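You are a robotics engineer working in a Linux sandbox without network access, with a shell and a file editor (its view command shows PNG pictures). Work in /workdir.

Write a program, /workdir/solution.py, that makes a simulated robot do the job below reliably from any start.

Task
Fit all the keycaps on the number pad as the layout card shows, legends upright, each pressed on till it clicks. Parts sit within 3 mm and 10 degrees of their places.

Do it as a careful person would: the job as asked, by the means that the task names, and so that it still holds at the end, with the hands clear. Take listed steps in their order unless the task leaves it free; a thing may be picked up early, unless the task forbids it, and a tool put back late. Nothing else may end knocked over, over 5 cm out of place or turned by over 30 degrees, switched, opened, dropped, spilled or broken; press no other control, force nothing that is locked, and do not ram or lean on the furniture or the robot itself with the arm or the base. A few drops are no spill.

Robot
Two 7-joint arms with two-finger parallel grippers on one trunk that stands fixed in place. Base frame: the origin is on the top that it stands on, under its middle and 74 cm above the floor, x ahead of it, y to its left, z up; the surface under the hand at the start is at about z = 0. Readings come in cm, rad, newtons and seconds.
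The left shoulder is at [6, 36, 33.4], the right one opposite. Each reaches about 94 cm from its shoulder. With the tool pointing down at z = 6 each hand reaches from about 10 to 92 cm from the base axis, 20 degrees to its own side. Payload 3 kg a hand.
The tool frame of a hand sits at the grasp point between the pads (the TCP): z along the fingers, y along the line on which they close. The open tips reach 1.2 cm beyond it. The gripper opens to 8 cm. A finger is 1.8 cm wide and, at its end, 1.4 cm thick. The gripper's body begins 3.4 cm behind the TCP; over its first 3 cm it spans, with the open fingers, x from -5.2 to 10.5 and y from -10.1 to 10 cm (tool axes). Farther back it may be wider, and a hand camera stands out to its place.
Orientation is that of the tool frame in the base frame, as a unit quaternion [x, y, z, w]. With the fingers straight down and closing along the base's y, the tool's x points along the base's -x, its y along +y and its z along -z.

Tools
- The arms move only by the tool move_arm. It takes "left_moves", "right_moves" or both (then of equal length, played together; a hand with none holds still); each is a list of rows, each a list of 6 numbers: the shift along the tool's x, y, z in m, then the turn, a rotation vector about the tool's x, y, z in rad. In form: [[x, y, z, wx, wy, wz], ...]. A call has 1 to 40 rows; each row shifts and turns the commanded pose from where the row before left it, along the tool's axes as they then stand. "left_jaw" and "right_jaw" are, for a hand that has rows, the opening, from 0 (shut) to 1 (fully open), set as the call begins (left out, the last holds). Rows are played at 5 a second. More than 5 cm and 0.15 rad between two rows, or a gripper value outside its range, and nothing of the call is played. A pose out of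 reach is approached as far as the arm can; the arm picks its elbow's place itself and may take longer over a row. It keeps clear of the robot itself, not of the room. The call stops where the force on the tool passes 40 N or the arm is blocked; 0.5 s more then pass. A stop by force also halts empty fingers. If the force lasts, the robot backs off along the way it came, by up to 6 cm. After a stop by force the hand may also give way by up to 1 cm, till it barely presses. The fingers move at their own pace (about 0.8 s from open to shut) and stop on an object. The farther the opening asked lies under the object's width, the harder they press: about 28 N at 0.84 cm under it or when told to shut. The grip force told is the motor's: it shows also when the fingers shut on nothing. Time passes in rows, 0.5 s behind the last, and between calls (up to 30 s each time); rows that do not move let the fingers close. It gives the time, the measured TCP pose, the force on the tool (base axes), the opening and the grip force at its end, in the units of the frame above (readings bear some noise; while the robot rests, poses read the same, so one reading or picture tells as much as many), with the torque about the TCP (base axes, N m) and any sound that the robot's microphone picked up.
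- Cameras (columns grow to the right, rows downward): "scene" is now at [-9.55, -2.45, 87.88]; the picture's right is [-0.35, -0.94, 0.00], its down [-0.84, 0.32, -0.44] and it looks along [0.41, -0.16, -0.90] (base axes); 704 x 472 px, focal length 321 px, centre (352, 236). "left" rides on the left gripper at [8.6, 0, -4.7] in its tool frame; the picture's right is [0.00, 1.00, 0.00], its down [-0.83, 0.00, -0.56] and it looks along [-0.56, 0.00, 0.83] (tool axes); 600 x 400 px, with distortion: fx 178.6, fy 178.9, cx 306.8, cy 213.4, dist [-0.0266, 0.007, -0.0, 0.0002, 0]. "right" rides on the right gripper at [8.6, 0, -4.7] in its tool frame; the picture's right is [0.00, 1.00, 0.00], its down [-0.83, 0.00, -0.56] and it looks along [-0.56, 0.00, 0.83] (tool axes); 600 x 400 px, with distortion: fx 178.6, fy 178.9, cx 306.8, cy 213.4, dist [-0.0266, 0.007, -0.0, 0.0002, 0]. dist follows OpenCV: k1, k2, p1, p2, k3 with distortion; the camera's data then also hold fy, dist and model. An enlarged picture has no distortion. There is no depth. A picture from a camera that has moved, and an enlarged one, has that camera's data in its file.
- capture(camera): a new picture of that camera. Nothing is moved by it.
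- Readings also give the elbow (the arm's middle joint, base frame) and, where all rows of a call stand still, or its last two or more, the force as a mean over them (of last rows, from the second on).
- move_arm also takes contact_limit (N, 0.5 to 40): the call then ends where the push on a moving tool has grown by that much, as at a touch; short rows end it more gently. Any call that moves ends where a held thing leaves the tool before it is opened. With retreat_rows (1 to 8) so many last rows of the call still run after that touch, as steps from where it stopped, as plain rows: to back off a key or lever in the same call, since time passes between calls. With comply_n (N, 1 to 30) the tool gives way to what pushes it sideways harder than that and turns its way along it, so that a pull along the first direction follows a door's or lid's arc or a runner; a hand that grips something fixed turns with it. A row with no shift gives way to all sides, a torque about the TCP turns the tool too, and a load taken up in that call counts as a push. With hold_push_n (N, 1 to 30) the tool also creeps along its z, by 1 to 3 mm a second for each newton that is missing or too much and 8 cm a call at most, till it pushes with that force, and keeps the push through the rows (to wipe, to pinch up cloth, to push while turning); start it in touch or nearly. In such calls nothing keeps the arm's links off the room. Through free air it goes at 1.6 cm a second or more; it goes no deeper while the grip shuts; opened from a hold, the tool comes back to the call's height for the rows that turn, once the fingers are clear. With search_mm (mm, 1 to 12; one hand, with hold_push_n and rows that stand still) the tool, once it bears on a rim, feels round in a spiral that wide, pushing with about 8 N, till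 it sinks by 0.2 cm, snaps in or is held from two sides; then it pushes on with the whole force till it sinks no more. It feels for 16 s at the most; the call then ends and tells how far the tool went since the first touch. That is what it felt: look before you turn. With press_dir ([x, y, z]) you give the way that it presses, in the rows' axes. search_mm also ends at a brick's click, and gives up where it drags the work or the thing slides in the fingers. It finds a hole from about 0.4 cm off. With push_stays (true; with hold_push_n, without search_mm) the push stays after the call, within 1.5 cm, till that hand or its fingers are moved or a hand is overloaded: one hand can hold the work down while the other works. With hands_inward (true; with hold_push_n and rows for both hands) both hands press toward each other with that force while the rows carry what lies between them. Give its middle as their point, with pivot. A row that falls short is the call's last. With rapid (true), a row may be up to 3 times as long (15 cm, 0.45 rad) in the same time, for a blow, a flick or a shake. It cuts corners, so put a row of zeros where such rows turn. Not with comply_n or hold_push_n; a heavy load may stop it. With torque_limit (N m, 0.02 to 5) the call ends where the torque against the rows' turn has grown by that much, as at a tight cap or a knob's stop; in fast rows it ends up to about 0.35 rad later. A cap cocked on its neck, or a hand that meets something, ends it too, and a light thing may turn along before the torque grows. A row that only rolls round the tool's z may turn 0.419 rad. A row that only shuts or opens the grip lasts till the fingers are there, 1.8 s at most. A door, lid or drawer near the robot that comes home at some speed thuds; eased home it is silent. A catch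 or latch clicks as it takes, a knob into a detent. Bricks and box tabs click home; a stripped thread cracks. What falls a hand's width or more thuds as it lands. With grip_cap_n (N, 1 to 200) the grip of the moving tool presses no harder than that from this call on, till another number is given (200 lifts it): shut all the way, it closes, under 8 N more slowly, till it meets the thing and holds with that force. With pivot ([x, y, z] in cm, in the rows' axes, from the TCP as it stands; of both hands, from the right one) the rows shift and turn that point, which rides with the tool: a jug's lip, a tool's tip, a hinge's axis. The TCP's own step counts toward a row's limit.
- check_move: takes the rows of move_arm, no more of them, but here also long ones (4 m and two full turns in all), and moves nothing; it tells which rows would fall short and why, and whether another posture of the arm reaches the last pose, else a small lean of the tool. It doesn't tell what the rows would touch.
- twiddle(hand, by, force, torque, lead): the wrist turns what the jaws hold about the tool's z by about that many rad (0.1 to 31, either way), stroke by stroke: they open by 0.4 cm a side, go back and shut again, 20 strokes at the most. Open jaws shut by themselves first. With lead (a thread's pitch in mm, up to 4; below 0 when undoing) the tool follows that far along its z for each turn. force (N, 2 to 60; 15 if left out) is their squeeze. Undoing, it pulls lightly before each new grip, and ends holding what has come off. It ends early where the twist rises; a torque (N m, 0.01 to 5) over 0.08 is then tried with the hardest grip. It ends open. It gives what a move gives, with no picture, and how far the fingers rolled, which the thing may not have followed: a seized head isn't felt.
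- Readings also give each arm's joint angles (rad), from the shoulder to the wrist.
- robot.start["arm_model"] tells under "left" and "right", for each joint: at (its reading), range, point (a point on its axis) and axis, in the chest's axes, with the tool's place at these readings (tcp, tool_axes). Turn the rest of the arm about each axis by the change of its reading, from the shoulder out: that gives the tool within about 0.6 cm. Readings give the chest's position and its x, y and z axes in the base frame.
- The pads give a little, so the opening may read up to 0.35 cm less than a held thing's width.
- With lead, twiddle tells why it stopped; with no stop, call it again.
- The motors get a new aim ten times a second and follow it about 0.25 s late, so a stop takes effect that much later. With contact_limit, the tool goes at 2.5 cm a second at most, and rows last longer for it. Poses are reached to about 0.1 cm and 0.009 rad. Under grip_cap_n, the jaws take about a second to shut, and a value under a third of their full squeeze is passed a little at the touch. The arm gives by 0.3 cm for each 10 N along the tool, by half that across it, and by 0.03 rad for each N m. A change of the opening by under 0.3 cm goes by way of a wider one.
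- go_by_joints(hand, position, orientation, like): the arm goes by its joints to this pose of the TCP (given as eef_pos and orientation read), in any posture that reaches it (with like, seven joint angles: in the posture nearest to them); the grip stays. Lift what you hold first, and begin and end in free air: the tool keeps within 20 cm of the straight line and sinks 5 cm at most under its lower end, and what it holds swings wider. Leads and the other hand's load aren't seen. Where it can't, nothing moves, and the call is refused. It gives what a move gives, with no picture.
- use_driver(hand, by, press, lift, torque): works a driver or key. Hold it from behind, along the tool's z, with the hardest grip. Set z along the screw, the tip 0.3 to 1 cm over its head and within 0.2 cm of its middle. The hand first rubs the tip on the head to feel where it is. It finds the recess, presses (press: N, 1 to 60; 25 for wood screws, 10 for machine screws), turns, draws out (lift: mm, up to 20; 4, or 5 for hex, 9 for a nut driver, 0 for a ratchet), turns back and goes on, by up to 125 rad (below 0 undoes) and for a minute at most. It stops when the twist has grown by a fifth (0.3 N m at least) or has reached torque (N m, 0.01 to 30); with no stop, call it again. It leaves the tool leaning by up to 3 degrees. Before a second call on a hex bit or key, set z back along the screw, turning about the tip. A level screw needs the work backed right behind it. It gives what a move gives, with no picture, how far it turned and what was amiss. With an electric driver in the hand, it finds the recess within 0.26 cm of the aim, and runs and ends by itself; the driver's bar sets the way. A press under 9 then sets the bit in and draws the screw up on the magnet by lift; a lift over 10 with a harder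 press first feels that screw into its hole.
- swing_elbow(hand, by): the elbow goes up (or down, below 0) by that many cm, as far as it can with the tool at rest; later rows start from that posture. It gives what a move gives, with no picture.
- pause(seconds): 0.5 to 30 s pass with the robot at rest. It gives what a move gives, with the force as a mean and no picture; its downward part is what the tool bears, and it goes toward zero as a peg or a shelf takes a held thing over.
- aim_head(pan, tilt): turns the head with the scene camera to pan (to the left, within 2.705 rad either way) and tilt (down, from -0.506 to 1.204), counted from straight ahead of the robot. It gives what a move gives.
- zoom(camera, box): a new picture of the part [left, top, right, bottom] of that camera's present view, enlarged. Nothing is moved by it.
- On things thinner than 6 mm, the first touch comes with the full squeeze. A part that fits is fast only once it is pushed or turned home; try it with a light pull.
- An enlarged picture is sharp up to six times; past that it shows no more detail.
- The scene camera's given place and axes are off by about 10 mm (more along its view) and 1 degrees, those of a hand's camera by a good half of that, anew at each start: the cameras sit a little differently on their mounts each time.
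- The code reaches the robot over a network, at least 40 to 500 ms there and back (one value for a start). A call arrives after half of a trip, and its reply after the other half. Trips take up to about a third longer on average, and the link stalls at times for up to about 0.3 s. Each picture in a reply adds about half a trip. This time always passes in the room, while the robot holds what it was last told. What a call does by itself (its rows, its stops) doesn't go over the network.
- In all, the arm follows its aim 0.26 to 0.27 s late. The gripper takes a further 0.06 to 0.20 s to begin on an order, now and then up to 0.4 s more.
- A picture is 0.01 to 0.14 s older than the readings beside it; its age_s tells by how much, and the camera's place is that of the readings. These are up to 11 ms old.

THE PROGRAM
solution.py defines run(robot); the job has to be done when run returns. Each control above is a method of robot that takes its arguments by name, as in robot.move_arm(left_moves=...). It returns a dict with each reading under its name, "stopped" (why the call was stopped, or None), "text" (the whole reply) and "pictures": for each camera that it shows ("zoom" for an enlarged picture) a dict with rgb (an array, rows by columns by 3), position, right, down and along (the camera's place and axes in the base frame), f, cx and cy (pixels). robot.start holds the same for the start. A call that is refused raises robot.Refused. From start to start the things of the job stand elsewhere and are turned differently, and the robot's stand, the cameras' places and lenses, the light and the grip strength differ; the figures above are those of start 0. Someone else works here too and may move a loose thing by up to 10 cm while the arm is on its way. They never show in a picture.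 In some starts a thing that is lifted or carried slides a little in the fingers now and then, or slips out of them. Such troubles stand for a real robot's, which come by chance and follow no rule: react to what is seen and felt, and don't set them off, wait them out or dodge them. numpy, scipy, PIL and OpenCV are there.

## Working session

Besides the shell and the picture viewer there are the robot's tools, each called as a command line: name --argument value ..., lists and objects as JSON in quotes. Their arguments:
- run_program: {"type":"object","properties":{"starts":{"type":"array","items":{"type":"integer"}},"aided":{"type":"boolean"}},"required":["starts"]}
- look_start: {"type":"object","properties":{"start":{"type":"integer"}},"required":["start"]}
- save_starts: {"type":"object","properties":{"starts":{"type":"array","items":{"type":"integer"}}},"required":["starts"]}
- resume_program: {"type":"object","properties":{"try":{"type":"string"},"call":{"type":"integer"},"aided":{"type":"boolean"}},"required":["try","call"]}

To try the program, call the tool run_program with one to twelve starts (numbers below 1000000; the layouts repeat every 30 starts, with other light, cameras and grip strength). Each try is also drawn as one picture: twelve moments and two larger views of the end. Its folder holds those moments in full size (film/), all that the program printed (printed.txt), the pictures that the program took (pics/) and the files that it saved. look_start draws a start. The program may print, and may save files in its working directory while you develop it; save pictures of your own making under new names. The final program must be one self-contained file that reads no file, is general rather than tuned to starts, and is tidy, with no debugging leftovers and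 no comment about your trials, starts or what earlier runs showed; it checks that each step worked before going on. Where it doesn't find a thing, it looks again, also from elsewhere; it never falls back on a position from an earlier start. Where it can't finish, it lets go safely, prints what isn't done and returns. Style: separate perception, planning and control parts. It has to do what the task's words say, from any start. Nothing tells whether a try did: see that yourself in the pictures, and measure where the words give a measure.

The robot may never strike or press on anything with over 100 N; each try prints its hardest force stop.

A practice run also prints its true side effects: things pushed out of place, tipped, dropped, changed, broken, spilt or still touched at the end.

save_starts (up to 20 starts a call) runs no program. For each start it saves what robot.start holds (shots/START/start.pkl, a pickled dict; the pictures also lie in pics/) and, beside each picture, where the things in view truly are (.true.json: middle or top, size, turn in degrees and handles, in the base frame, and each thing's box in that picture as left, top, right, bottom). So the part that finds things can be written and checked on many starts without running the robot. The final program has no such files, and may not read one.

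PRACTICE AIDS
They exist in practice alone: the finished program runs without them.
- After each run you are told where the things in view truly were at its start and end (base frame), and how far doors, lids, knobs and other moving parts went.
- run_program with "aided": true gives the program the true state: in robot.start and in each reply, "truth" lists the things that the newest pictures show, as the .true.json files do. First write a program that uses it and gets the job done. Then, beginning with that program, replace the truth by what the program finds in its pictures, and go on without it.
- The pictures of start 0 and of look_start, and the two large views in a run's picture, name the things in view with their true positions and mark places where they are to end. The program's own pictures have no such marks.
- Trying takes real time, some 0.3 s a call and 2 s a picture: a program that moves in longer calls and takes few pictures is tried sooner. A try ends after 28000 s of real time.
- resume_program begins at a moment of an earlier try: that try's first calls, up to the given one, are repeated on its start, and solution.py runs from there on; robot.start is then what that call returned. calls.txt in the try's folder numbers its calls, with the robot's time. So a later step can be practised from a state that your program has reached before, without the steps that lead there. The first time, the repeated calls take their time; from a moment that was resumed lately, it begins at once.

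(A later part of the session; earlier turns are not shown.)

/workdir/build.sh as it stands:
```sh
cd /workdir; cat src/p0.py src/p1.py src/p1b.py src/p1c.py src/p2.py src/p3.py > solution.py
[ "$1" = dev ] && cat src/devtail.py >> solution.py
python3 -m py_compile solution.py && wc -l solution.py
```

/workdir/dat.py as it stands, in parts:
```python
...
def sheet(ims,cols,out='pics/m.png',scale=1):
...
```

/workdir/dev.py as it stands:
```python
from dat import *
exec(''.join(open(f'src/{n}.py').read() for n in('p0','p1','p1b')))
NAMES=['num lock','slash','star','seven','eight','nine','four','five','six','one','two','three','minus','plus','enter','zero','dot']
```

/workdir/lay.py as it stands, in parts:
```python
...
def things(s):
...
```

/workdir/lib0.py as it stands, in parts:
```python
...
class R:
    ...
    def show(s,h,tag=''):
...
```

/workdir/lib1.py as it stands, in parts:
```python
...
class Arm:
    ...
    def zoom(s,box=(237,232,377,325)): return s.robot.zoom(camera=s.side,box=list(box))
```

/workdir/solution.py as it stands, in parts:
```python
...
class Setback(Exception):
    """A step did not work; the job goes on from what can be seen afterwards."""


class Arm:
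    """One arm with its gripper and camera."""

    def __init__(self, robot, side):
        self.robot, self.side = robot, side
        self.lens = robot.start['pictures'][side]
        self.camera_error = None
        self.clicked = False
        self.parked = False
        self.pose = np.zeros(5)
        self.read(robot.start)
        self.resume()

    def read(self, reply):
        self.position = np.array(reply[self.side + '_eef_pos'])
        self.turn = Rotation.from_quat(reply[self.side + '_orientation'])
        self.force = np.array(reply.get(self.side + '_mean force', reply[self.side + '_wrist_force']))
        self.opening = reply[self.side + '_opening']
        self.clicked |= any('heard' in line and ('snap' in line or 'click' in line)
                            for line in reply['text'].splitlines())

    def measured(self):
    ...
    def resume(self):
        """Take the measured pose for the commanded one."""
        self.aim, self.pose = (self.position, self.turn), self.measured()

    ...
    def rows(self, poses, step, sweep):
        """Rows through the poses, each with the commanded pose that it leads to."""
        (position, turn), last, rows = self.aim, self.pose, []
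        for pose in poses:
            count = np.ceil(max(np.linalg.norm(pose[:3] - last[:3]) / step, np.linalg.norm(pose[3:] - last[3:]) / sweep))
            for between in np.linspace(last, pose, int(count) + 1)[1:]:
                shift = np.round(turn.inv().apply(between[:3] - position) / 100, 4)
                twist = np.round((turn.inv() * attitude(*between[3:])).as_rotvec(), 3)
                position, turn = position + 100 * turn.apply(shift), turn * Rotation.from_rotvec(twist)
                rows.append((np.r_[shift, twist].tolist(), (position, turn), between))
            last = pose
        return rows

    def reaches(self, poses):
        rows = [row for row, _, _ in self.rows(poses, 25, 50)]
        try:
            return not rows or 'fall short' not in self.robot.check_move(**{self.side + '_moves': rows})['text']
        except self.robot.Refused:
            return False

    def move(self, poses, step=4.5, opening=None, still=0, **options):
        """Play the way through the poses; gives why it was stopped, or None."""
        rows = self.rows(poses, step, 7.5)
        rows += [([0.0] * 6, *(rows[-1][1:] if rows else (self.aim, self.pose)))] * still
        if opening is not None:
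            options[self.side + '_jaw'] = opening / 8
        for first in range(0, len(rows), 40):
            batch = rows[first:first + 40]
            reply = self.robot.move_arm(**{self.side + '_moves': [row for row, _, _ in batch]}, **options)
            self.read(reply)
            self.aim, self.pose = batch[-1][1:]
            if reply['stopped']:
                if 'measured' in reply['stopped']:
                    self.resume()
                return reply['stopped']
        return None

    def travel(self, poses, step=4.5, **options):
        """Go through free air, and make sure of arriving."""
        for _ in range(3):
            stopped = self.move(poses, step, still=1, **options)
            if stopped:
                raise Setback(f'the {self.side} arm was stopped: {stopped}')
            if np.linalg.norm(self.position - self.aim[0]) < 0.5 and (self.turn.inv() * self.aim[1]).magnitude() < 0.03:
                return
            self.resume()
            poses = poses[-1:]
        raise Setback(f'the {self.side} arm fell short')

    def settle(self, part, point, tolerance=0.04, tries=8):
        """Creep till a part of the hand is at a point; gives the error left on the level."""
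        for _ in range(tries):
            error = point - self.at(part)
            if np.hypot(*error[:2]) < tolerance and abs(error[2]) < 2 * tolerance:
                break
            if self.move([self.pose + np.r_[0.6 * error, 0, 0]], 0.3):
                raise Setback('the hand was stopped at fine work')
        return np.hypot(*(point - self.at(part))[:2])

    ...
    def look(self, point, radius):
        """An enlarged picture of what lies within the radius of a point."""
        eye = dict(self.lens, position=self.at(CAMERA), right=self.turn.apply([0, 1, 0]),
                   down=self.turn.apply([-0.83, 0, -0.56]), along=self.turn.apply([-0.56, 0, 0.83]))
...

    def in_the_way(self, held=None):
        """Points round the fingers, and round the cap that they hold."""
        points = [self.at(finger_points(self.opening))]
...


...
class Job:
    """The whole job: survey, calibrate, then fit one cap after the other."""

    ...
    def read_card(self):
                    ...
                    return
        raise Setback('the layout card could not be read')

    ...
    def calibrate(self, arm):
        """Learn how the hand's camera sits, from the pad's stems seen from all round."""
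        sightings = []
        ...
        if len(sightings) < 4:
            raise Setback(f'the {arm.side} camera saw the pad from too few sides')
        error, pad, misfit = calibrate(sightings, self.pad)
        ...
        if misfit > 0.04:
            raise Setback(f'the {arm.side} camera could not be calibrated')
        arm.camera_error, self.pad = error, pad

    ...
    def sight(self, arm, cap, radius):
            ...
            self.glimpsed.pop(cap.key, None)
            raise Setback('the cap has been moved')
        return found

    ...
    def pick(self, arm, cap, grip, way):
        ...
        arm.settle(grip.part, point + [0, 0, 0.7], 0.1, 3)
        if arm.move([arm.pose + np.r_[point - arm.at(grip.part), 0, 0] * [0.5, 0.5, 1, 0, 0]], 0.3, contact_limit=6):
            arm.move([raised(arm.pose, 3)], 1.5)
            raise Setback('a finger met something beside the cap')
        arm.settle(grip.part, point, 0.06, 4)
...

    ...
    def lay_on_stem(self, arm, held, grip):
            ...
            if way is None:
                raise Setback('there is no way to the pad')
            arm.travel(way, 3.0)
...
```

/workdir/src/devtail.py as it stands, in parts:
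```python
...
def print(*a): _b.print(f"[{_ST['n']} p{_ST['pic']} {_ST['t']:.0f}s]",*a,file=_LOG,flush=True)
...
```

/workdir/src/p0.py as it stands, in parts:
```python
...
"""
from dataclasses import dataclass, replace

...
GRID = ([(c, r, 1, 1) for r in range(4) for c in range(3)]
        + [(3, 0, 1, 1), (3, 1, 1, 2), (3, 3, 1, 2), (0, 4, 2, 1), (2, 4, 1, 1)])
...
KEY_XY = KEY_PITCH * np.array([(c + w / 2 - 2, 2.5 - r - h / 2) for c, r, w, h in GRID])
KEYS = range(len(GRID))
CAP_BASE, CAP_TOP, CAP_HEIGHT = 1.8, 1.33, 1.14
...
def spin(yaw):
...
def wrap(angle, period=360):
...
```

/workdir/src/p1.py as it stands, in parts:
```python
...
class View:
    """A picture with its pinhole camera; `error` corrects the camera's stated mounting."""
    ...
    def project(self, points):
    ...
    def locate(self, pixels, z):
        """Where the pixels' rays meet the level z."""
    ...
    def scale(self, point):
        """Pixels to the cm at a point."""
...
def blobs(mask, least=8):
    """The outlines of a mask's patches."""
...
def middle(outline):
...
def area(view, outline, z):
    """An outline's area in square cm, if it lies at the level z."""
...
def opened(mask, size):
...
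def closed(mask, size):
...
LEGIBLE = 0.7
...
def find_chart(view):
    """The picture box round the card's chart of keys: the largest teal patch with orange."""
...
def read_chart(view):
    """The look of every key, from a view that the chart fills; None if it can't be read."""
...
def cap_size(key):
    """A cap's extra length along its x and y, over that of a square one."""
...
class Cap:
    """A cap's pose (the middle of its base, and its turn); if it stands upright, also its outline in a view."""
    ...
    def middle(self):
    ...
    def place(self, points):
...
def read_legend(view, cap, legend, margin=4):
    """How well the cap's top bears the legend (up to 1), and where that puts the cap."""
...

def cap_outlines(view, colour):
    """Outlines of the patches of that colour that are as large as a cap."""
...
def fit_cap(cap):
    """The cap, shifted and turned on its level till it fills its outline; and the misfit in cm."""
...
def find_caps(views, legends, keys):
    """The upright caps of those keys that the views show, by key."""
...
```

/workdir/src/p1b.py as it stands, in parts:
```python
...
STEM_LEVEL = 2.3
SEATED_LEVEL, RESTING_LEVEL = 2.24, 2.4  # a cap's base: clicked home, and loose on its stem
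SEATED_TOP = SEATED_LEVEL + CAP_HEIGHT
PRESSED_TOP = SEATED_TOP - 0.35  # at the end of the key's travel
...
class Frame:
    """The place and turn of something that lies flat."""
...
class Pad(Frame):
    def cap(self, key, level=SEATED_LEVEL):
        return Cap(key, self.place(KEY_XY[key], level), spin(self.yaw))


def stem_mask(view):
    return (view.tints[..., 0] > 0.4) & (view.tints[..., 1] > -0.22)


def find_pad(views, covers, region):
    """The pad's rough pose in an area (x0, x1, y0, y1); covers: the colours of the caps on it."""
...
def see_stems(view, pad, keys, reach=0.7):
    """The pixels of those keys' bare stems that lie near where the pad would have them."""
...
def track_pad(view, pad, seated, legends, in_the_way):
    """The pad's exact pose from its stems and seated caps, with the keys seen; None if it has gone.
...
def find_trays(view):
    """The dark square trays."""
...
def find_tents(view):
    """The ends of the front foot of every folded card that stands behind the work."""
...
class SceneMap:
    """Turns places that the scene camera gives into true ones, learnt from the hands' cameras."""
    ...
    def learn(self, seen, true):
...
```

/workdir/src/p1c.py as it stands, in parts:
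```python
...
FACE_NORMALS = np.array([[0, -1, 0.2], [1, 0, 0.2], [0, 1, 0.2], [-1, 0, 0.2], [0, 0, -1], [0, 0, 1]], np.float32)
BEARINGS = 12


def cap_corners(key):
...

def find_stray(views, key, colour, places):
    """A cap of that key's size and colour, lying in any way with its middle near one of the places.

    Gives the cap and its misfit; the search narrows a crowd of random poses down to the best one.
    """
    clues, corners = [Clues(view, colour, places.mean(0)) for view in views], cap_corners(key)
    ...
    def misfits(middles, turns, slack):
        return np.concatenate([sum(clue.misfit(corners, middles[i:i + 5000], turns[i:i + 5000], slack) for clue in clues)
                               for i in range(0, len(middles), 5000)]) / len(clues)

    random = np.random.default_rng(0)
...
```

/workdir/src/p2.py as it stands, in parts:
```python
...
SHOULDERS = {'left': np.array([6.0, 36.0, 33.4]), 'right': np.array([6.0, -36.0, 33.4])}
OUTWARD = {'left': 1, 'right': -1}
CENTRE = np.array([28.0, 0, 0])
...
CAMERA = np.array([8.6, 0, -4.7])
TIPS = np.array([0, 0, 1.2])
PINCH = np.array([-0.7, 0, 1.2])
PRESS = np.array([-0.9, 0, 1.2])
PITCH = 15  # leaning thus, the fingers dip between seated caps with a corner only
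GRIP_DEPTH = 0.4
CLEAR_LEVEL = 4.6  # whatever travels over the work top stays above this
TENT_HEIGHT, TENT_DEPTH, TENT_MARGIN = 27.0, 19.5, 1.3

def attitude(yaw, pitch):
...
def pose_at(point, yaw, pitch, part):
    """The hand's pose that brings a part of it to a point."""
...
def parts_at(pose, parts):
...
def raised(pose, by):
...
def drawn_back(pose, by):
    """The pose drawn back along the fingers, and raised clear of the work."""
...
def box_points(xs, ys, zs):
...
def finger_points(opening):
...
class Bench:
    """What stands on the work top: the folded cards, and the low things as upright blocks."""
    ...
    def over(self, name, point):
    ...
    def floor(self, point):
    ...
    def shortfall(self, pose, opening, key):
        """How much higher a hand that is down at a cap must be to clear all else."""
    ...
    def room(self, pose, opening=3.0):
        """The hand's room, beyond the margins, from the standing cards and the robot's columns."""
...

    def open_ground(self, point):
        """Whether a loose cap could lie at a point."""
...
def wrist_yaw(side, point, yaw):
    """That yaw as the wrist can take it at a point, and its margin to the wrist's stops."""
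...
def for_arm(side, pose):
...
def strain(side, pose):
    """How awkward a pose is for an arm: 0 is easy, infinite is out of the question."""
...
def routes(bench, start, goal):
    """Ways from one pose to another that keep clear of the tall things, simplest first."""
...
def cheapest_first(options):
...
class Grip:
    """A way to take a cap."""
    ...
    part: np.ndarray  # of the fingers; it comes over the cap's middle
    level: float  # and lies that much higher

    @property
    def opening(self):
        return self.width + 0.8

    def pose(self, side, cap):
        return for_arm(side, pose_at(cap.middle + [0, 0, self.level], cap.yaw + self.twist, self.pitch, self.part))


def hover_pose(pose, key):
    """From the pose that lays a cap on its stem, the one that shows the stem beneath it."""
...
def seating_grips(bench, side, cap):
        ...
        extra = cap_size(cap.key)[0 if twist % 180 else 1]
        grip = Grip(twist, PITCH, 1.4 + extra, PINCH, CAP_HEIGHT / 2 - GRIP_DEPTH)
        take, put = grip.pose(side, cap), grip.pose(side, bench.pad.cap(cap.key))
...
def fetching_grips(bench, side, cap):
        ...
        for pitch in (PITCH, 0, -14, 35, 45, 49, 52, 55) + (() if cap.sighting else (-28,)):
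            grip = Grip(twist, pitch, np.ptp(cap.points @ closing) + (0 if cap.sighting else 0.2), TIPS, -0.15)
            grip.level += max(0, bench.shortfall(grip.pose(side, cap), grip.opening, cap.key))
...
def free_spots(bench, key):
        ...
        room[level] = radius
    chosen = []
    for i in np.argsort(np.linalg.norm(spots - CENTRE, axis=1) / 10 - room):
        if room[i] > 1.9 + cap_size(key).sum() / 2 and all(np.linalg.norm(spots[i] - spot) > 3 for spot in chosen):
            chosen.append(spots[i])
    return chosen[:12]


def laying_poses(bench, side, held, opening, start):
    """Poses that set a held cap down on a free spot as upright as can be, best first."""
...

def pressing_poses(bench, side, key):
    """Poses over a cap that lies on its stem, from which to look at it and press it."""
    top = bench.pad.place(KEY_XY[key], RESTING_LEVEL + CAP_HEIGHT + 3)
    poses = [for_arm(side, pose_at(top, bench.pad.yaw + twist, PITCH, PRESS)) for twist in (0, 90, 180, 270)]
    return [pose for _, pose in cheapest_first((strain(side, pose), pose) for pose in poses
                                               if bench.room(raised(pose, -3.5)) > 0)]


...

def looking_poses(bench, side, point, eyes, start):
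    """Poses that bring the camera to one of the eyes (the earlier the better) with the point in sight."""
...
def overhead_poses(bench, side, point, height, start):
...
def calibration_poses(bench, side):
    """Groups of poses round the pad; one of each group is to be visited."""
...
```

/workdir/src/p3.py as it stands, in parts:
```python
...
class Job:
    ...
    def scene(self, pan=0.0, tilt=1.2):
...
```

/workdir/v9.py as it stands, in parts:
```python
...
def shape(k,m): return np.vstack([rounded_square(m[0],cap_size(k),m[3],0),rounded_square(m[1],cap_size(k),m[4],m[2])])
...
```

```bash
cd /workdir && cat runs/021_start5/log.txt | cut -c1-200 | head -120; ls runs/021_start5 | head -12
```

```text
[54 p26 61s] calibrated left 7 [-0.144 -0.29  -0.6    0.004 -0.009  0.002  0.   ] 0.0099
[81 p33 102s] calibrated right 7 [ 0.068  0.159 -0.651 -0.002  0.003  0.005 -0.   ] 0.007
[81 p33 102s] seat right 13 [24.7 -1.9  0.2] -3
[86 p35 111s]   measured plus [24.79 -1.72  0.4 ] -2.2 z 0.39 misfit 0.011 ('err', array([ 0.09, -0.02,  0.  ]), np.float64(-0.2))
[91 p35 118s]   held [-0.94  0.    2.05] opening 1.34 grip Grip(twist=90, pitch=15, opening=2.2) joints None
[101 p38 127s]   setback: the stem was not seen
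[103 p38 130s] seat right 5 [16.1 15.1  0.2] -178
[108 p40 137s]   measured nine [16.16 14.99  0.  ] -178.1 z 0.17 misfit 0.009 ('err', array([ 0.06, -0.01,  0.  ]), np.float64(-0.1))
[114 p40 147s]   held [-0.91  0.    2.  ] opening 1.39 grip Grip(twist=0, pitch=15, opening=2.2) joints None
[124 p41 160s]   setback: something lies in the way on the pad
[126 p41 164s] seat right 3 [ 34.6 -13.4   0.2] -173
[131 p43 171s]   measured seven [ 34.69 -13.35   0.4 ] -172.8 z 0.47 misfit 0.015 ('err', array([0.09, 0.05, 0.  ]), np.float64(0.2))
[134 p43 176s]   held [-0.92 -0.    2.05] opening 1.37 grip Grip(twist=270, pitch=15, opening=2.2) joints None
[144 p46 187s]   setback: the pad was not found
[145 p46 189s]    HEARD ['heard: thud']
[146 p46 190s] seat right 8 [13.4 26.   0.2] -36
[160 p46 190s]   refused
[160 p46 190s] seat right 1 [29.9 14.9  0.2] -125
[165 p48 205s]   measured slash [30.03 14.95  0.  ] -125.2 z 0.02 misfit 0.007 ('err', array([0.13, 0.05, 0.  ]), np.float64(-0.2))
[170 p48 212s]   held [-0.89  0.    2.13] opening 1.32 grip Grip(twist=270, pitch=15, opening=2.2) joints None
[179 p49 225s]    STOP stopped in row 7 (right hand): the held thing left the tool; the commanded pose is now the measured one
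[186 p50 232s]   lies 1 2.4 0.97 [-0.06  0.    0.  ]
[189 p50 238s]   press 0.25 [33.6   5.76  3.42] [0.18 0.33 0.73] False
[190 p50 240s]   press 0.65 [33.58  5.83  3.03] [-1.64 -0.44  3.43] True
[193 p51 243s]   lies 1 2.24 0.97 [ 0.06 -0.    0.  ]
[193 p51 243s] seat right 16 [27.4  3.4  0.2] -105
[198 p53 253s]   measured dot [27.5   3.39  0.  ] -105.0 z 0.08 misfit 0.012 None
[201 p53 259s]   held [-0.93  0.    2.02] opening 1.38 grip Grip(twist=270, pitch=15, opening=2.2) joints None
[213 p55 276s]   lies 16 2.4 0.85 [ 0.03 -0.    0.  ]
[216 p55 282s]   press 0.25 [41.27  7.29  3.3 ] [-0.05  0.15  0.41] False
[217 p55 284s]   press 0.65 [41.27  7.34  3.02] [-1.34 -0.88  5.  ] True
[220 p56 286s]   lies 16 2.24 0.84 [ 0.09 -0.    0.  ]
[220 p56 286s] seat right 11 [ 9.3 14.2  0.2] 31
[225 p58 296s]   measured three [ 9.36 14.19  0.  ] 30.3 z 0.06 misfit 0.009 ('err', array([ 0.16, -0.01,  0.  ]), np.float64(-0.7))
[233 p58 305s]   held [-0.93  0.    1.98] opening 1.38 grip Grip(twist=90, pitch=15, opening=2.2) joints None
[247 p60 322s]   lies 11 2.4 0.92 [-0.03  0.03  0.  ]
[251 p60 329s]   press 0.25 [39.4   7.64  3.32] [ 0.13 -0.49  0.37] False
[252 p60 331s]   press 0.65 [39.49  7.53  3.02] [0.   1.24 3.11] True
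[255 p61 334s]   lies 11 2.24 0.9 [-0.09  0.03  0.  ]
[255 p61 334s] seat right 10 [21.4  6.   0.2] 171
[260 p63 342s]   measured two [21.49  5.97  0.  ] 170.5 z 0.1 misfit 0.007 ('err', array([ 0.09, -0.03,  0.  ]), np.float64(-0.5))
[266 p63 350s]   held [-0.96  0.    2.05] opening 1.37 grip Grip(twist=270, pitch=15, opening=2.2) joints None
[286 p65 372s]   lies 10 2.4 0.95 [0. 0. 0.]
[289 p65 378s]   press 0.25 [39.28  5.49  3.35] [ 0.18 -0.35  1.16] False
[290 p65 380s]   press 0.65 [39.29  5.52  3.06] [-1.21 -1.74  5.28] True
[293 p66 383s]   lies 10 2.24 0.96 [0.03 0.03 0.  ]
[293 p66 383s] seat right 7 [25.2 12.2  0.2] -32
[298 p68 390s]   measured five [25.28 12.14  0.  ] -31.5 z 0.03 misfit 0.006 ('err', array([ 0.08, -0.06,  0.  ]), np.float64(-0.5))
[302 p68 396s]   held [-0.9  -0.    1.93] opening 1.4 grip Grip(twist=90, pitch=15, opening=2.2) joints None
[320 p70 417s]   lies 7 2.4 0.96 [-0.03  0.03  0.  ]
[324 p70 424s]   press 0.25 [37.35  5.63  3.27] [ 0.1  -0.07  0.76] False
[325 p70 426s]    STOP stopped in row 4 (right hand): the force on the tool passed its limit at 40 N (the readings are from after the stop); the commanded pose is now the me
[325 p70 426s]   press 0.65 [37.37  5.67  3.09] [-0.2  0.2  1.7] True
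[328 p71 429s]   lies 7 2.24 0.96 [-0.03  0.03  0.  ]
[328 p71 429s] seat right 14 [29.7 21.9  0.2] -62
[333 p73 435s]   measured enter [29.41 21.76  0.4 ] -62.4 z 0.43 misfit 0.01 ('err', array([0.01, 0.06, 0.  ]), np.float64(-0.4))
[337 p73 440s]   held [-0.86  0.    1.93] opening 1.39 grip Grip(twist=270, pitch=15, opening=2.2) joints None
[347 p76 453s]   setback: the stem was not seen
[349 p76 456s] seat right 9 [30.4 26.4  0.2] -125
[354 p78 464s]   measured one [30.23 26.28  0.4 ] -126.0 z 0.52 misfit 0.01 ('err', array([0.03, 0.08, 0.  ]), np.float64(-0.0))
[357 p78 469s]   held [-0.9   0.    1.91] opening 1.4 grip Grip(twist=270, pitch=15, opening=2.2) joints None
[367 p81 482s]   setback: the pad was not found
[368 p81 484s]    HEARD ['heard: thud']
[369 p81 484s] seat right 12 [36.3 -4.8  0.2] -100
[374 p83 491s]   measured minus [36.26 -4.88  0.4 ] -100.1 z 0.53 misfit 0.008 ('err', array([ 0.06, -0.08,  0.  ]), np.float64(-0.1))
[382 p83 500s]   held [-0.92  0.    2.04] opening 1.35 grip Grip(twist=90, pitch=15, opening=2.2) joints None
[401 p85 525s]   lies 12 2.4 0.82 [-0.06  0.06  0.  ]
[405 p85 532s]   press 0.25 [33.86  9.66  3.22] [-0.07  0.21  0.54] False
[406 p85 534s]   press 0.65 [33.84  9.72  3.03] [-0.23 -0.77  3.27] True
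[409 p86 536s]   lies 12 2.24 0.87 [-0.09  0.03  0.  ]
[409 p86 536s] seat right 0 [43.1 27.8  0.2] -14
[414 p88 546s]   measured num lock [43.25 27.93  0.  ] -13.8 z 0.09 misfit 0.008 ('err', array([ 0.05, -0.07,  0.  ]), np.float64(0.2))
[417 p88 552s]   held [-0.95 -0.    2.05] opening 1.36 grip Grip(twist=0, pitch=15, opening=2.2) joints None
[436 p90 574s]   lies 0 2.4 0.93 [0.   0.03 0.  ]
[439 p90 580s]   press 0.25 [33.56  3.82  3.35] [ 0.01 -0.06  0.55] False
[440 p90 582s]   press 0.65 [33.58  3.83  3.03] [-0.53 -1.9   4.79] True
[443 p91 585s]   lies 0 2.24 0.93 [0.   0.06 0.  ]
[443 p91 585s] fetch right 8 [13.4 26.   0.2] -36
[499 p91 585s]   refused
[499 p91 585s] fetch right 15 [24.7 -8.4  0.2] -87
[504 p93 602s]   measured zero [24.62 -8.38  0.4 ] -86.6 z 0.54 misfit 0.011 None
[508 p93 608s]   held [ 0.01 -0.    1.99] opening 1.4 grip Grip(twist=180, pitch=0, opening=np.float64(2.2500000000000004)) joints None
[509 p93 610s]   setback: there is no place to put the cap down
[517 p93 632s] seat left 4 [ 14.5 -19.3   0.2] 69
[538 p93 632s]   refused
[538 p93 632s] seat left 6 [ 17.3 -15.2   0.2] -32
[543 p95 647s]   measured four [ 17.22 -15.34   0.  ] -32.3 z 0.09 misfit 0.007 ('err', array([0.02, 0.06, 0.  ]), np.float64(-0.3))
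[546 p95 652s]   held [-0.94 -0.    1.93] opening 1.4 grip Grip(twist=180, pitch=15, opening=2.2) joints None
[559 p97 669s]   lies 6 2.4 0.97 [0. 0. 0.]
[564 p97 677s]   press 0.25 [37.29  3.83  3.33] [0.03 0.03 0.74] False
[565 p97 678s]   press 0.65 [37.28  3.8   3.04] [-0.37  0.57  3.56] True
[568 p98 681s]   lies 6 2.24 0.97 [-0.03 -0.03  0.  ]
[568 p98 681s] seat left 2 [ 25.5 -25.5   0.2] -78
[580 p100 690s]   measured star [ 25.48 -25.72   0.  ] -77.1 z 0.02 misfit 0.011 ('err', array([-0.02, -0.02,  0.  ]), np.float64(-0.1))
[583 p100 696s]   held [-0.9 -0.   1.9] opening 1.39 grip Grip(twist=90, pitch=15, opening=2.2) joints None
[597 p101 715s]   setback: something lies in the way on the pad
[599 p101 720s] fetch left 4 [ 14.5 -19.4   0.2] 69
[611 p103 728s]   measured eight [ 14.39 -19.51   0.  ] 68.2 z -0.03 misfit 0.01 ('err', array([-0.01,  0.09,  0.  ]), np.float64(0.2))
[616 p103 735s]   held [0.03 0.   2.16] opening 1.31 grip Grip(twist=180, pitch=0, opening=np.float64(2.25)) joints None
[617 p103 736s]    STOP stopped in row 3 (left hand): the held thing left the tool; the commanded pose is now the measured one
[617 p103 736s]   setback: the left arm was stopped: stopped in row 3 (left hand): the held thing left the tool; the commanded pose is now the measured one
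[740 p117 809s] Gave up: the left arm fell short
[740 p117 809s] not done: [2, 3, 4, 5, 8, 9, 13, 14, 15]
[740 p117 809s] real 856
calls.txt
film
film.png
log.txt
pics
printed.txt
replies.txt
solution.py
v001.pkl
v002.pkl
v003.pkl
v004.pkl
```

```bash
cd /workdir && python3 -c "
import lay,collections
for s in range(30):
    T=lay.things(s)
    print(s,[(k,[round(x) for x in v['centre']],[round(x) for x in v.get('size',[])]) for k,v in T.items() if 'keycap' not in k and 'tray' not in k and 'pad' not in k and 'stem' not in k and 'switch' not in k][:7])
" | cut -c1-330; python3 rp.py 021_start1 120-136 | cut -c1-260
```

```text
0 []
1 []
2 []
3 []
4 []
5 []
6 []
7 []
8 []
9 []
10 []
11 [('layout card', [57, 6, 13], [42, 19, 26]), ('knurled knob', [44, 44, 1], [2, 2, 2])]
12 []
13 []
14 []
15 []
16 []
17 [('layout card', [56, 6, 13], [42, 19, 26])]
18 []
19 []
20 []
21 []
22 []
23 []
24 []
25 []
26 [('layout card', [59, 1, 13], [42, 19, 26])]
27 []
28 [('layout card', [57, 6, 13], [42, 19, 26])]
29 []
120 move_arm {'right_moves': 1} eef_pos: [28.83, 2.35, 4.98] wrist_force: [0.4, 0.1, -0.2] opening: 1.4 joint angles: [0.707, 0.367, 0.272, 2.454, 0.243, 0.496, 0.745] right joints allow a turn about the tool's z of: [1.571, -5.236]
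121 move_arm {'right_moves': 1} eef_pos: [28.84, 2.34, 4.97] wrist_force: [0.0, -0.2, 0.3] opening: 1.4 joint angles: [0.705, 0.367, 0.272, 2.454, 0.243, 0.496, 0.745] right joints allow a turn about the tool's z of: [1.571, -5.236]
122 move_arm {'right_moves': 1} eef_pos: [28.93, 2.44, 4.98] wrist_force: [1.3, 0.2, -0.4] opening: 1.4 joint angles: [0.707, 0.368, 0.271, 2.449, 0.241, 0.497, 0.747] right joints allow a turn about the tool's z of: [1.571, -5.236]
123 move_arm {'right_moves': 7} eef_pos: [28.98, 2.5, 4.59] wrist_force: [0.1, 0.4, 2.0] mean force: [0.69, 0.08, 1.12] opening: 1.4 joint angles: [0.709, 0.38, 0.269, 2.443, 0.237, 0.49, 0.747] right joints allow a turn about the tool's z of: [1.571, -5.236]
124 move_arm {'right_moves': 1} eef_pos: [28.84, 2.54, 4.61] wrist_force: [-0.3, -0.5, 1.2] opening: 1.4 joint angles: [0.709, 0.379, 0.271, 2.447, 0.239, 0.489, 0.749] right joints allow a turn about the tool's z of: [1.571, -5.236]
125 move_arm {'right_moves': 1} eef_pos: [28.84, 2.52, 4.55] wrist_force: [0.1, 0.0, 1.2] opening: 1.4 joint angles: [0.71, 0.382, 0.271, 2.445, 0.239, 0.487, 0.749] right joints allow a turn about the tool's z of: [1.571, -5.236]
126 move_arm {'right_moves': 1} eef_pos: [28.85, 2.47, 4.51] wrist_force: [0.4, 1.9, 1.5] opening: 1.39 joint angles: [0.709, 0.382, 0.271, 2.447, 0.239, 0.485, 0.745] right joints allow a turn about the tool's z of: [1.571, -5.236]
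127 move_arm {'right_moves': 3, 'right_jaw': 0.275} eef_pos: [28.85, 2.33, 4.43] wrist_force: [-0.3, -0.7, 2.0] mean force: [0.42, 0.52, 1.35] opening: 2.18 joint angles: [0.707, 0.382, 0.271, 2.449, 0.239, 0.483, 0.745] right joints allow a turn about the too
128 move_arm {'right_moves': 3} eef_pos: [28.97, 2.37, 5.09] wrist_force: [0.5, -0.6, 0.4] opening: 2.2 joint angles: [0.703, 0.365, 0.272, 2.452, 0.241, 0.497, 0.744] right joints allow a turn about the tool's z of: [1.571, -5.236]
129 move_arm {'right_moves': 3} eef_pos: [28.83, 2.36, 7.82] wrist_force: [-0.1, 0.9, 0.0] opening: 2.2 joint angles: [0.696, 0.284, 0.283, 2.466, 0.251, 0.562, 0.75] right joints allow a turn about the tool's z of: [1.396, -5.236]
130 zoom {'camera': 'right', 'box': [254, 211, 383, 297]} 
131 move_arm {'right_moves': 3, 'right_jaw': 0.0} eef_pos: [28.83, 2.37, 7.8] wrist_force: [0.1, -0.5, -0.1] mean force: [-0.1, 0.21, -0.07] opening: 0.0 joint angles: [0.696, 0.286, 0.283, 2.466, 0.251, 0.562, 0.75] right joints allow a turn about the tool's 
132 move_arm {'right_moves': 3} eef_pos: [28.63, 2.4, 5.48] wrist_force: [-0.5, -0.6, 0.3] opening: 0.0 joint angles: [0.703, 0.351, 0.278, 2.459, 0.244, 0.504, 0.749] right joints allow a turn about the tool's z of: [1.571, -5.236]
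133 move_arm {'right_moves': 7} eef_pos: [28.78, 2.28, 4.7] wrist_force: [0.4, 0.4, 0.9] mean force: [0.08, -0.23, 0.89] opening: 0.0 joint angles: [0.703, 0.374, 0.274, 2.456, 0.241, 0.485, 0.745] right joints allow a turn about the tool's z of: [1.571, -5.23
134 move_arm {'right_moves': 4} eef_pos: [28.78, 2.29, 4.44] wrist_force: [-0.5, 0.7, 3.2] mean force: [-0.55, 0.94, 4.24] opening: 0.0 joint angles: [0.738, 0.379, 0.243, 2.452, 0.267, 0.482, 0.726] right joints allow a turn about the tool's z of: [1.571, -5.
135 move_arm {'right_moves': 5} eef_pos: [28.69, 2.28, 5.55] wrist_force: [-0.4, 0.1, 0.4] opening: 0.0 joint angles: [0.737, 0.346, 0.246, 2.459, 0.267, 0.508, 0.73] right joints allow a turn about the tool's z of: [1.571, -5.236]
136 move_arm {'right_moves': 3} eef_pos: [28.68, 2.35, 8.4] wrist_force: [0.2, 0.2, 0.4] opening: 0.0 joint angles: [0.731, 0.264, 0.253, 2.471, 0.272, 0.576, 0.74] right joints allow a turn about the tool's z of: [1.396, -5.236]
```

```bash
cd /workdir && python3 -c "
from dat import *
import glob
ims=[Image.open(sorted(glob.glob(f'shots/{s}/pics/*scene.png'))[0]) for s in (0,2,4,5,9,11,13,17,20,24,27,28)]
sheet(ims,3,scale=0.9)"; python3 -c "
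import lay,collections
c=collections.Counter()
for s in range(30): c.update(k for k in lay.things(s) if 'keycap' not in k)
print(c)"
```

```text
Counter({'number pad': 30, 'layout card': 4, 'cap tray': 3, 'knurled knob': 1})
```

View /workdir/pics/m.png

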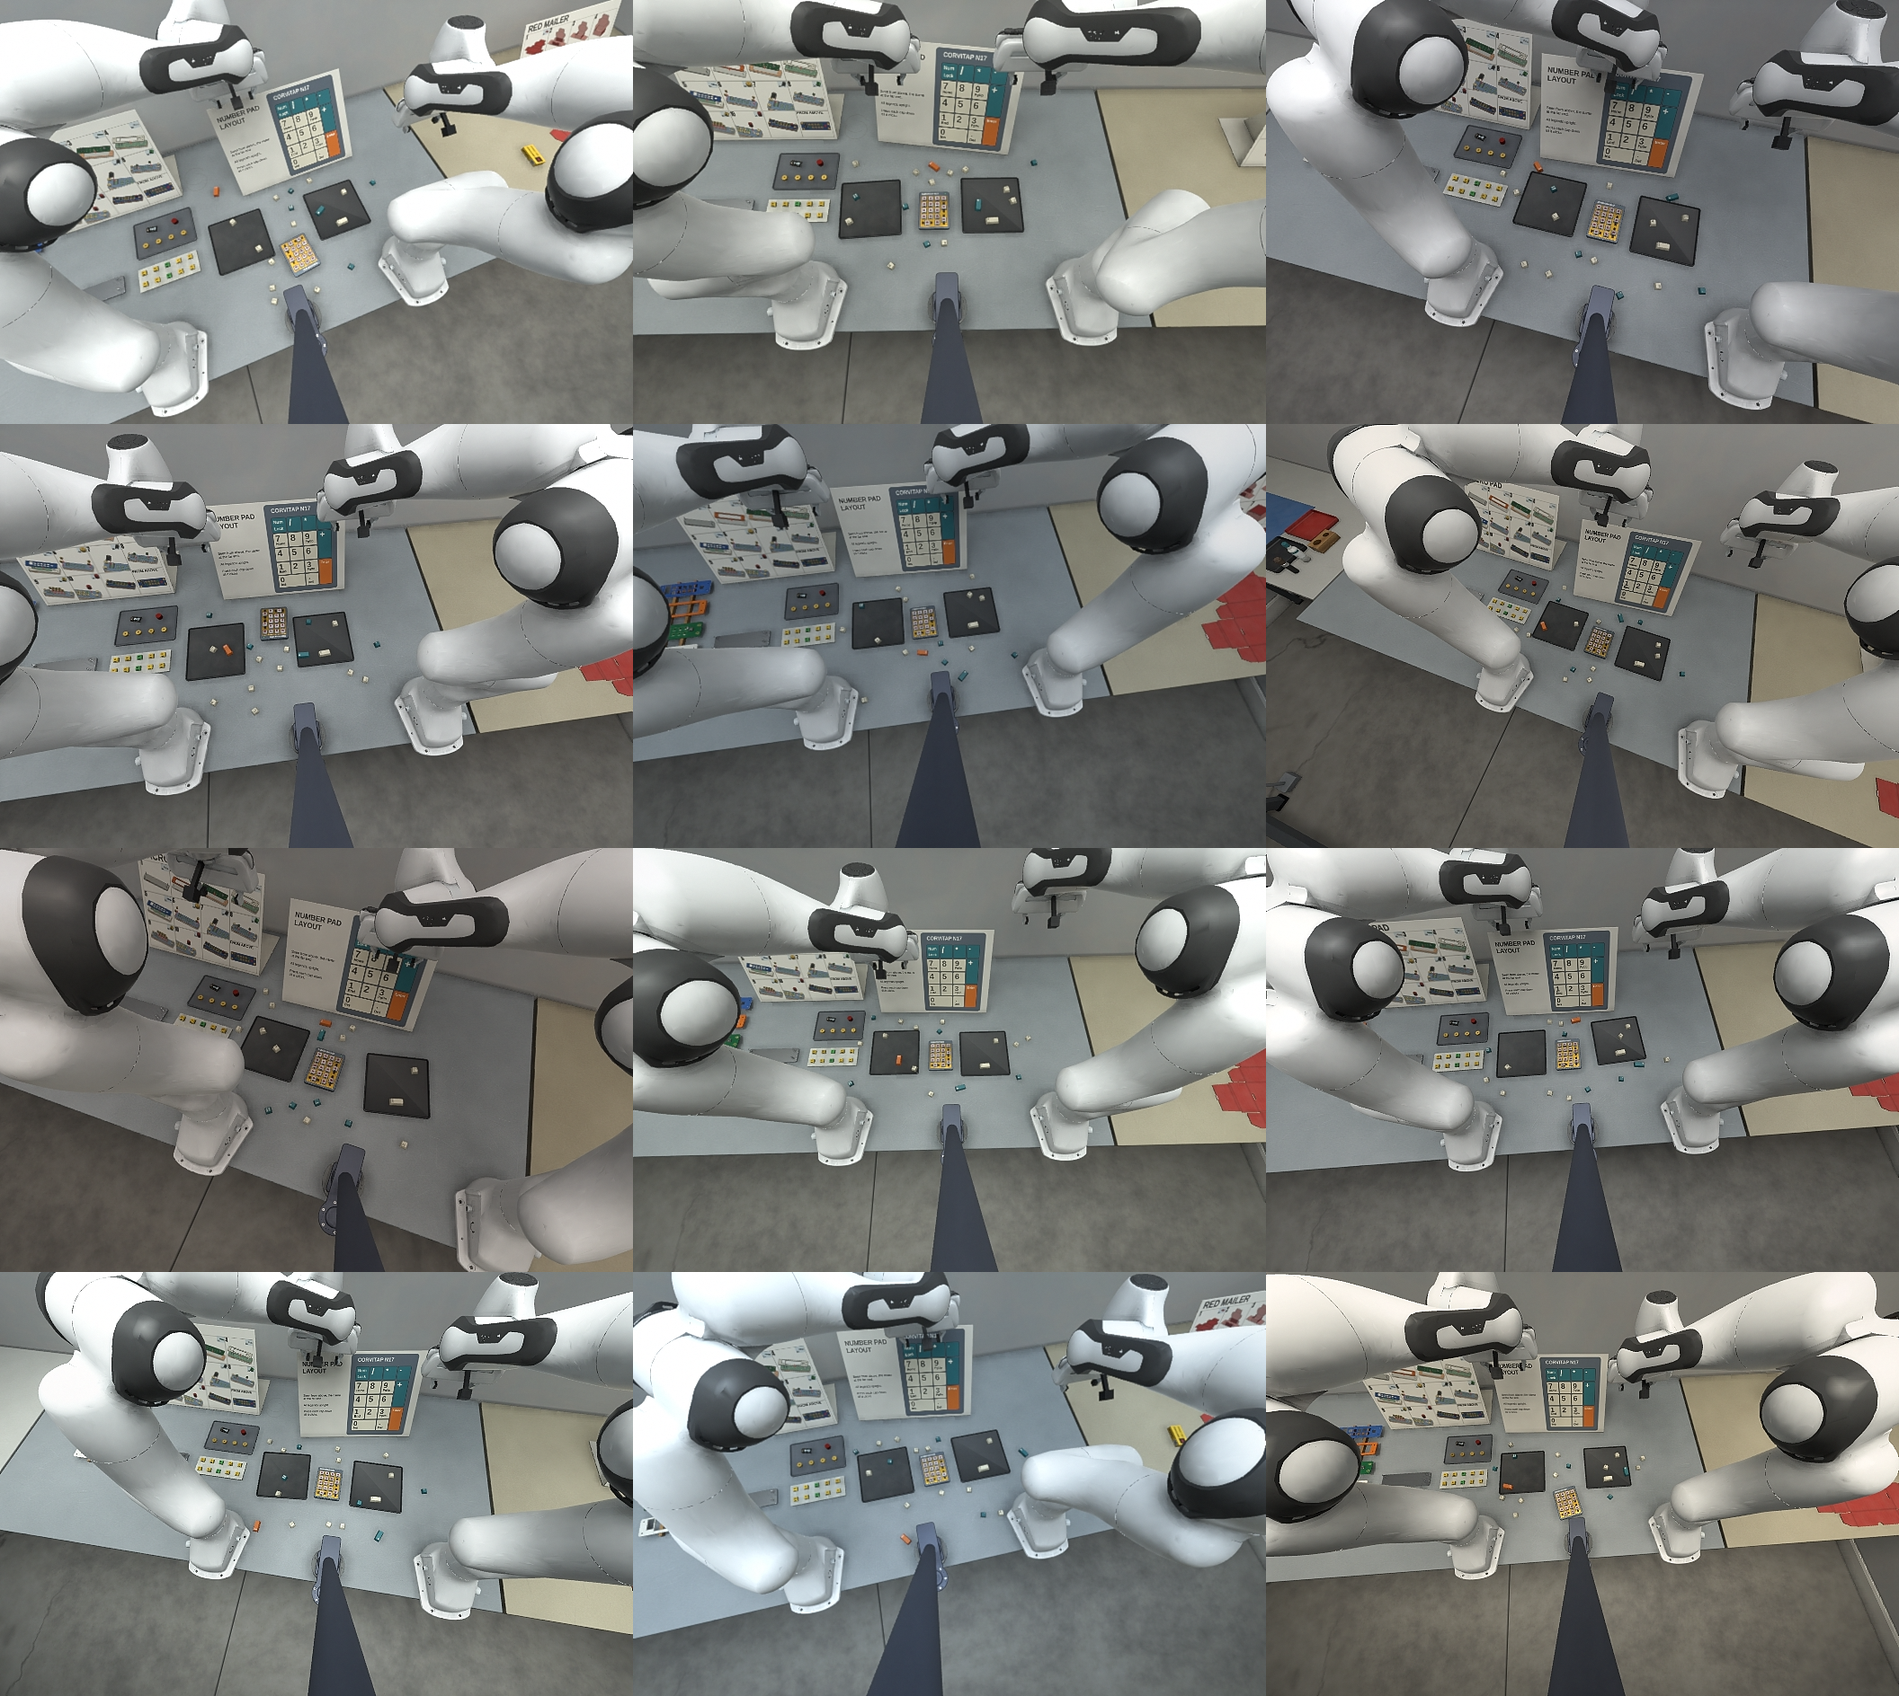

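```bash
cd /workdir && python3 - <<'EOF'
import re
p=open('src/p1c.py').read()
p=p.replace('''def find_stray(views, key, colour, places):
    """A cap of that key's size and colour, lying in any way with its middle near one of the places.

    Gives the cap and its misfit; the search narrows a crowd of random poses down to the best one.
    """''','''def odd_spots(view, colours, known):
    """Where the view shows one of the colours on something that is not known (as a set of points)."""
    masks = view.colours()
    mask = opened(np.any([masks[colour] for colour in colours], 0), 2)
    for points in known:
        hull = cv2.convexHull(view.project(points).astype(np.int32))
        cv2.fillConvexPoly(mask, hull, 0)
        cv2.polylines(mask, [hull], True, 0, 1 + int(0.8 * view.scale(points.mean(0))))
    return [view.locate(middle(outline), 0.7) for outline in blobs(opened(closed(mask, 3), 3))
            if 0.7 < area(view, outline, 0.7) < 14]


def find_stray(views, key, colour, places, free):
    """A cap of that key's size and colour, lying in any way with its middle near one of the places.

    Gives the cap and its misfit; the search narrows a crowd of random poses down to the best one.
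    free: tells for points whether a cap's middle could be there.
    """''')
p=p.replace('''        return np.concatenate([sum(clue.misfit(corners, middles[i:i + 5000], turns[i:i + 5000], slack) for clue in clues)
                               for i in range(0, len(middles), 5000)]) / len(clues)
''','''        parts = [slice(first, first + 5000) for first in range(0, len(middles), 5000)]
        return np.concatenate([np.mean([clue.misfit(corners, middles[part], turns[part], slack) for clue in clues], 0)
                               + ~free(middles[part]) for part in parts])
''')
p=p.replace('BEARINGS = 12\n','BEARINGS = 12\nSTRAY_MISFIT = 0.6\n')
open('src/p1c.py','w').write(p)

p=open('src/p1b.py').read()
p=p.replace('''        return Cap(key, self.place(KEY_XY[key], level), spin(self.yaw))
''','''        return Cap(key, self.place(KEY_XY[key], level), spin(self.yaw))

    @property
    def points(self):
        """The corners of the room that it takes up with its caps."""
        return np.vstack([self.place([[x, y] for x in (-4.5, 4.5) for y in (-5.4, 6.3)], z) for z in (0, SEATED_TOP)])
''')
open('src/p1b.py','w').write(p)

p=open('src/p1.py').read()
p=p.replace('''def cap_outlines(view, colour):''','''def shows_cap(view, cap, legend):
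    """Whether the view shows the cap just where it is thought to be."""
    score, position = read_legend(view, cap, legend, margin=12)
    return score > LEGIBLE and np.linalg.norm(position - cap.position) < 0.17


def cap_outlines(view, colour):''')
open('src/p1.py','w').write(p)

p=open('src/p2.py').read()
p=p.replace('''    def open_ground(self, point):''','''    def free(self, points):
        """Whether a loose cap's middle could be at the points."""
        return points[:, 2] > self.height(points) + 0.3

    def places_round(self, point, reach):
        """Where the middle of a cap that has fallen near a point may be."""
        steps = np.arange(-reach, reach, 0.25)
        places = box_points(point[0] + steps, point[1] + steps, np.arange(0.5, 1.8, 0.25))
        places[:, 2] += self.height(places)
        return places

    def open_ground(self, point):''')
open('src/p2.py','w').write(p)
EOF
cat > src/p3.py <<'EOF'

# ======================================================================================
# Control
# ======================================================================================

# An arm's way from over the work to behind the robot: its first joint's angle (rad) and its reach.
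STATIONS = [(0.9, 45), (0, 45), (-1.1, 50), (-2.27, 58)]
# The robot's mast and columns hide these from the scene camera.
BLIND_SPOTS = [(9, 0, 0), (18, 38, 0), (18, -38, 0)]
ATTEMPTS = 12  # for one cap, between two surveys


class Setback(Exception):
    """A step did not work; the job goes on from what can be seen afterwards."""


def zoom_box(view, point, radius):
    height, width = view.rgb.shape[:2]
    half = np.array([1.5, 1]) * radius * view.f / max((point - view.position) @ view.axes[:, 2], 1)
    half = np.minimum(half, [width / 2, height / 2])
    centre = np.clip(view.project(point), half, [width, height] - half)
    return [int(v) for v in np.r_[centre - half, centre + half]]


class Arm:
    """One arm with its gripper and camera."""

    def __init__(self, robot, side):
        self.robot, self.side = robot, side
        self.lens = robot.start['pictures'][side]
        self.camera_error = None
        self.held = None  # the cap between the fingers, in the tool's frame
        self.clicked = False
        self.parked = False
        self.pose = np.zeros(5)
        self.read(robot.start)
        self.resume()

    def read(self, reply):
        self.position = np.array(reply[self.side + '_eef_pos'])
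        self.turn = Rotation.from_quat(reply[self.side + '_orientation'])
        self.opening = reply[self.side + '_opening']
        self.clicked |= any('heard' in line and ('snap' in line or 'click' in line)
                            for line in reply['text'].splitlines())

    def resume(self):
        """Take the measured pose for the commanded one."""
        y = self.turn.apply([0, 1, 0])
        yaw = np.degrees(np.arctan2(-y[0], y[1]))
        z = (spin(-yaw) * self.turn).apply([0, 0, 1])
        self.pose = np.r_[self.position, self.pose[3] + wrap(yaw - self.pose[3]), np.degrees(np.arctan2(-z[0], -z[2]))]
        self.aim = self.position, self.turn

    def at(self, part):
        return self.position + self.turn.apply(part)

    @property
    def cap(self):
        """The held cap in the base frame."""
        return Cap(self.held.key, self.at(self.held.position), self.turn * self.held.turn)

    def in_the_way(self):
        """Points round the fingers, and round the cap that they hold."""
        return np.vstack([self.at(finger_points(self.opening))] + ([self.cap.points] if self.held else []))

    def rows(self, poses, step, sweep):
        """Rows through the poses, each with the commanded pose that it leads to."""
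        (position, turn), last, rows = self.aim, self.pose, []
        for pose in poses:
            count = np.ceil(max(np.linalg.norm(pose[:3] - last[:3]) / step, np.linalg.norm(pose[3:] - last[3:]) / sweep))
            for between in np.linspace(last, pose, int(count) + 1)[1:]:
                shift = np.round(turn.inv().apply(between[:3] - position) / 100, 4)
                twist = np.round((turn.inv() * attitude(*between[3:])).as_rotvec(), 3)
                position, turn = position + 100 * turn.apply(shift), turn * Rotation.from_rotvec(twist)
                rows.append((np.r_[shift, twist].tolist(), (position, turn), between))
            last = pose
        return rows

    def reaches(self, poses):
        rows = [row for row, _, _ in self.rows(poses, 25, 50)]
        try:
            return not rows or 'fall short' not in self.robot.check_move(**{self.side + '_moves': rows})['text']
        except self.robot.Refused:
            return False

    def move(self, poses, step=4.5, opening=None, still=0, **options):
        """Play the way through the poses; gives why it was stopped, or None."""
        rows = self.rows(poses, step, 7.5)
        rows += [([0.0] * 6, *(rows[-1][1:] if rows else (self.aim, self.pose)))] * still
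        if opening is not None:
            options[self.side + '_jaw'] = float(opening) / 8
        for first in range(0, len(rows), 40):
            batch = rows[first:first + 40]
            try:
                reply = self.robot.move_arm(**{self.side + '_moves': [row for row, _, _ in batch]}, **options)
            except self.robot.Refused as refusal:
                raise Setback(f'a move was refused: {refusal}') from refusal
            self.read(reply)
            self.aim, self.pose = batch[-1][1:]
            if reply['stopped']:
                if 'contact_limit' not in options or 'measured' in reply['stopped']:
                    self.resume()
                return reply['stopped']
        return None

    def travel(self, poses, step=4.5, **options):
        """Go through free air, and make sure of arriving."""
        for _ in range(3):
            stopped = self.move(poses, step, still=1, **options)
            if stopped:
                raise Setback(f'the {self.side} arm was {stopped}')
            if np.linalg.norm(self.position - self.aim[0]) < 0.5 and (self.turn.inv() * self.aim[1]).magnitude() < 0.03:
                return
            self.resume()
            poses = poses[-1:]
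        raise Setback(f'the {self.side} arm fell short')

    def lower(self, by, force, step=0.1):
        """Go straight down till something pushes back with that force; gives whether it did."""
        stopped = self.move([raised(self.pose, -by)], step, contact_limit=force)
        if stopped:
            self.aim[0][2] = self.pose[2] = self.position[2]
        return bool(stopped)

    def settle(self, part, point, across, down, tries):
        """Creep till a part of the hand is that near to a point; gives whether it is."""
        for left in range(tries, -1, -1):
            error = point - self.at(part)
            if np.hypot(*error[:2]) < across and abs(error[2]) < down:
                return True
            if left and self.move([self.pose + np.r_[0.6 * error, 0, 0]], 0.3):
                raise Setback('the hand was stopped at fine work')
        return False

    def set_fingers(self, opening):
        self.move([], opening=opening, still=3, grip_cap_n=8)

    def rise(self, level, step=4.5):
        """Go straight up to a level, as far as the arm can."""
        if self.pose[2] < level:
            self.move([raised(self.pose, level - self.pose[2])], step, still=1)
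            self.resume()

    def swing(self, stations):
        """Swing the arm by its joints, high over everything, into a natural posture."""
        self.rise(38)
        for angle, reach in stations:
            bearing = -np.degrees(angle) * OUTWARD[self.side]
            pose = np.r_[SHOULDERS[self.side][:2] + spin(bearing).apply([reach, 0, 0])[:2], 40, bearing, 0]
            try:
                self.read(self.robot.go_by_joints(hand=self.side, position=pose[:3].tolist(),
                                                  orientation=attitude(*pose[3:]).as_quat().tolist(),
                                                  like=[angle, -0.1, 0, 2.0, 0, 1.2, 0]))
                self.pose = pose
                self.resume()
            except self.robot.Refused:
                self.travel([np.r_[pose[:3], wrist_yaw(self.side, pose, self.pose[3])[0], 0]])

    def look(self, point, radius):
        """An enlarged picture of what lies within the radius of a point."""
        eye = dict(self.lens, position=self.at(CAMERA), right=self.turn.apply([0, 1, 0]),
                   down=self.turn.apply([-0.83, 0, -0.56]), along=self.turn.apply([-0.56, 0, 0.83]))
        box = zoom_box(View(eye, self.camera_error), point, radius)
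        return View(self.robot.zoom(camera=self.side, box=box)['pictures']['zoom'], self.camera_error)


class Job:
    """The whole job: survey, calibrate, then fit one cap after the other."""

    def __init__(self, robot):
        self.robot = robot
        self.arms = [Arm(robot, side) for side in SHOULDERS]
        self.scene_map = SceneMap()
        self.legends = None
        self.pad = None
        self.tents, self.trays = [], []
        self.glimpsed = {}  # loose caps as the scene camera has them
        self.measured = {}  # loose caps as a hand's camera has them
        self.seated = set()
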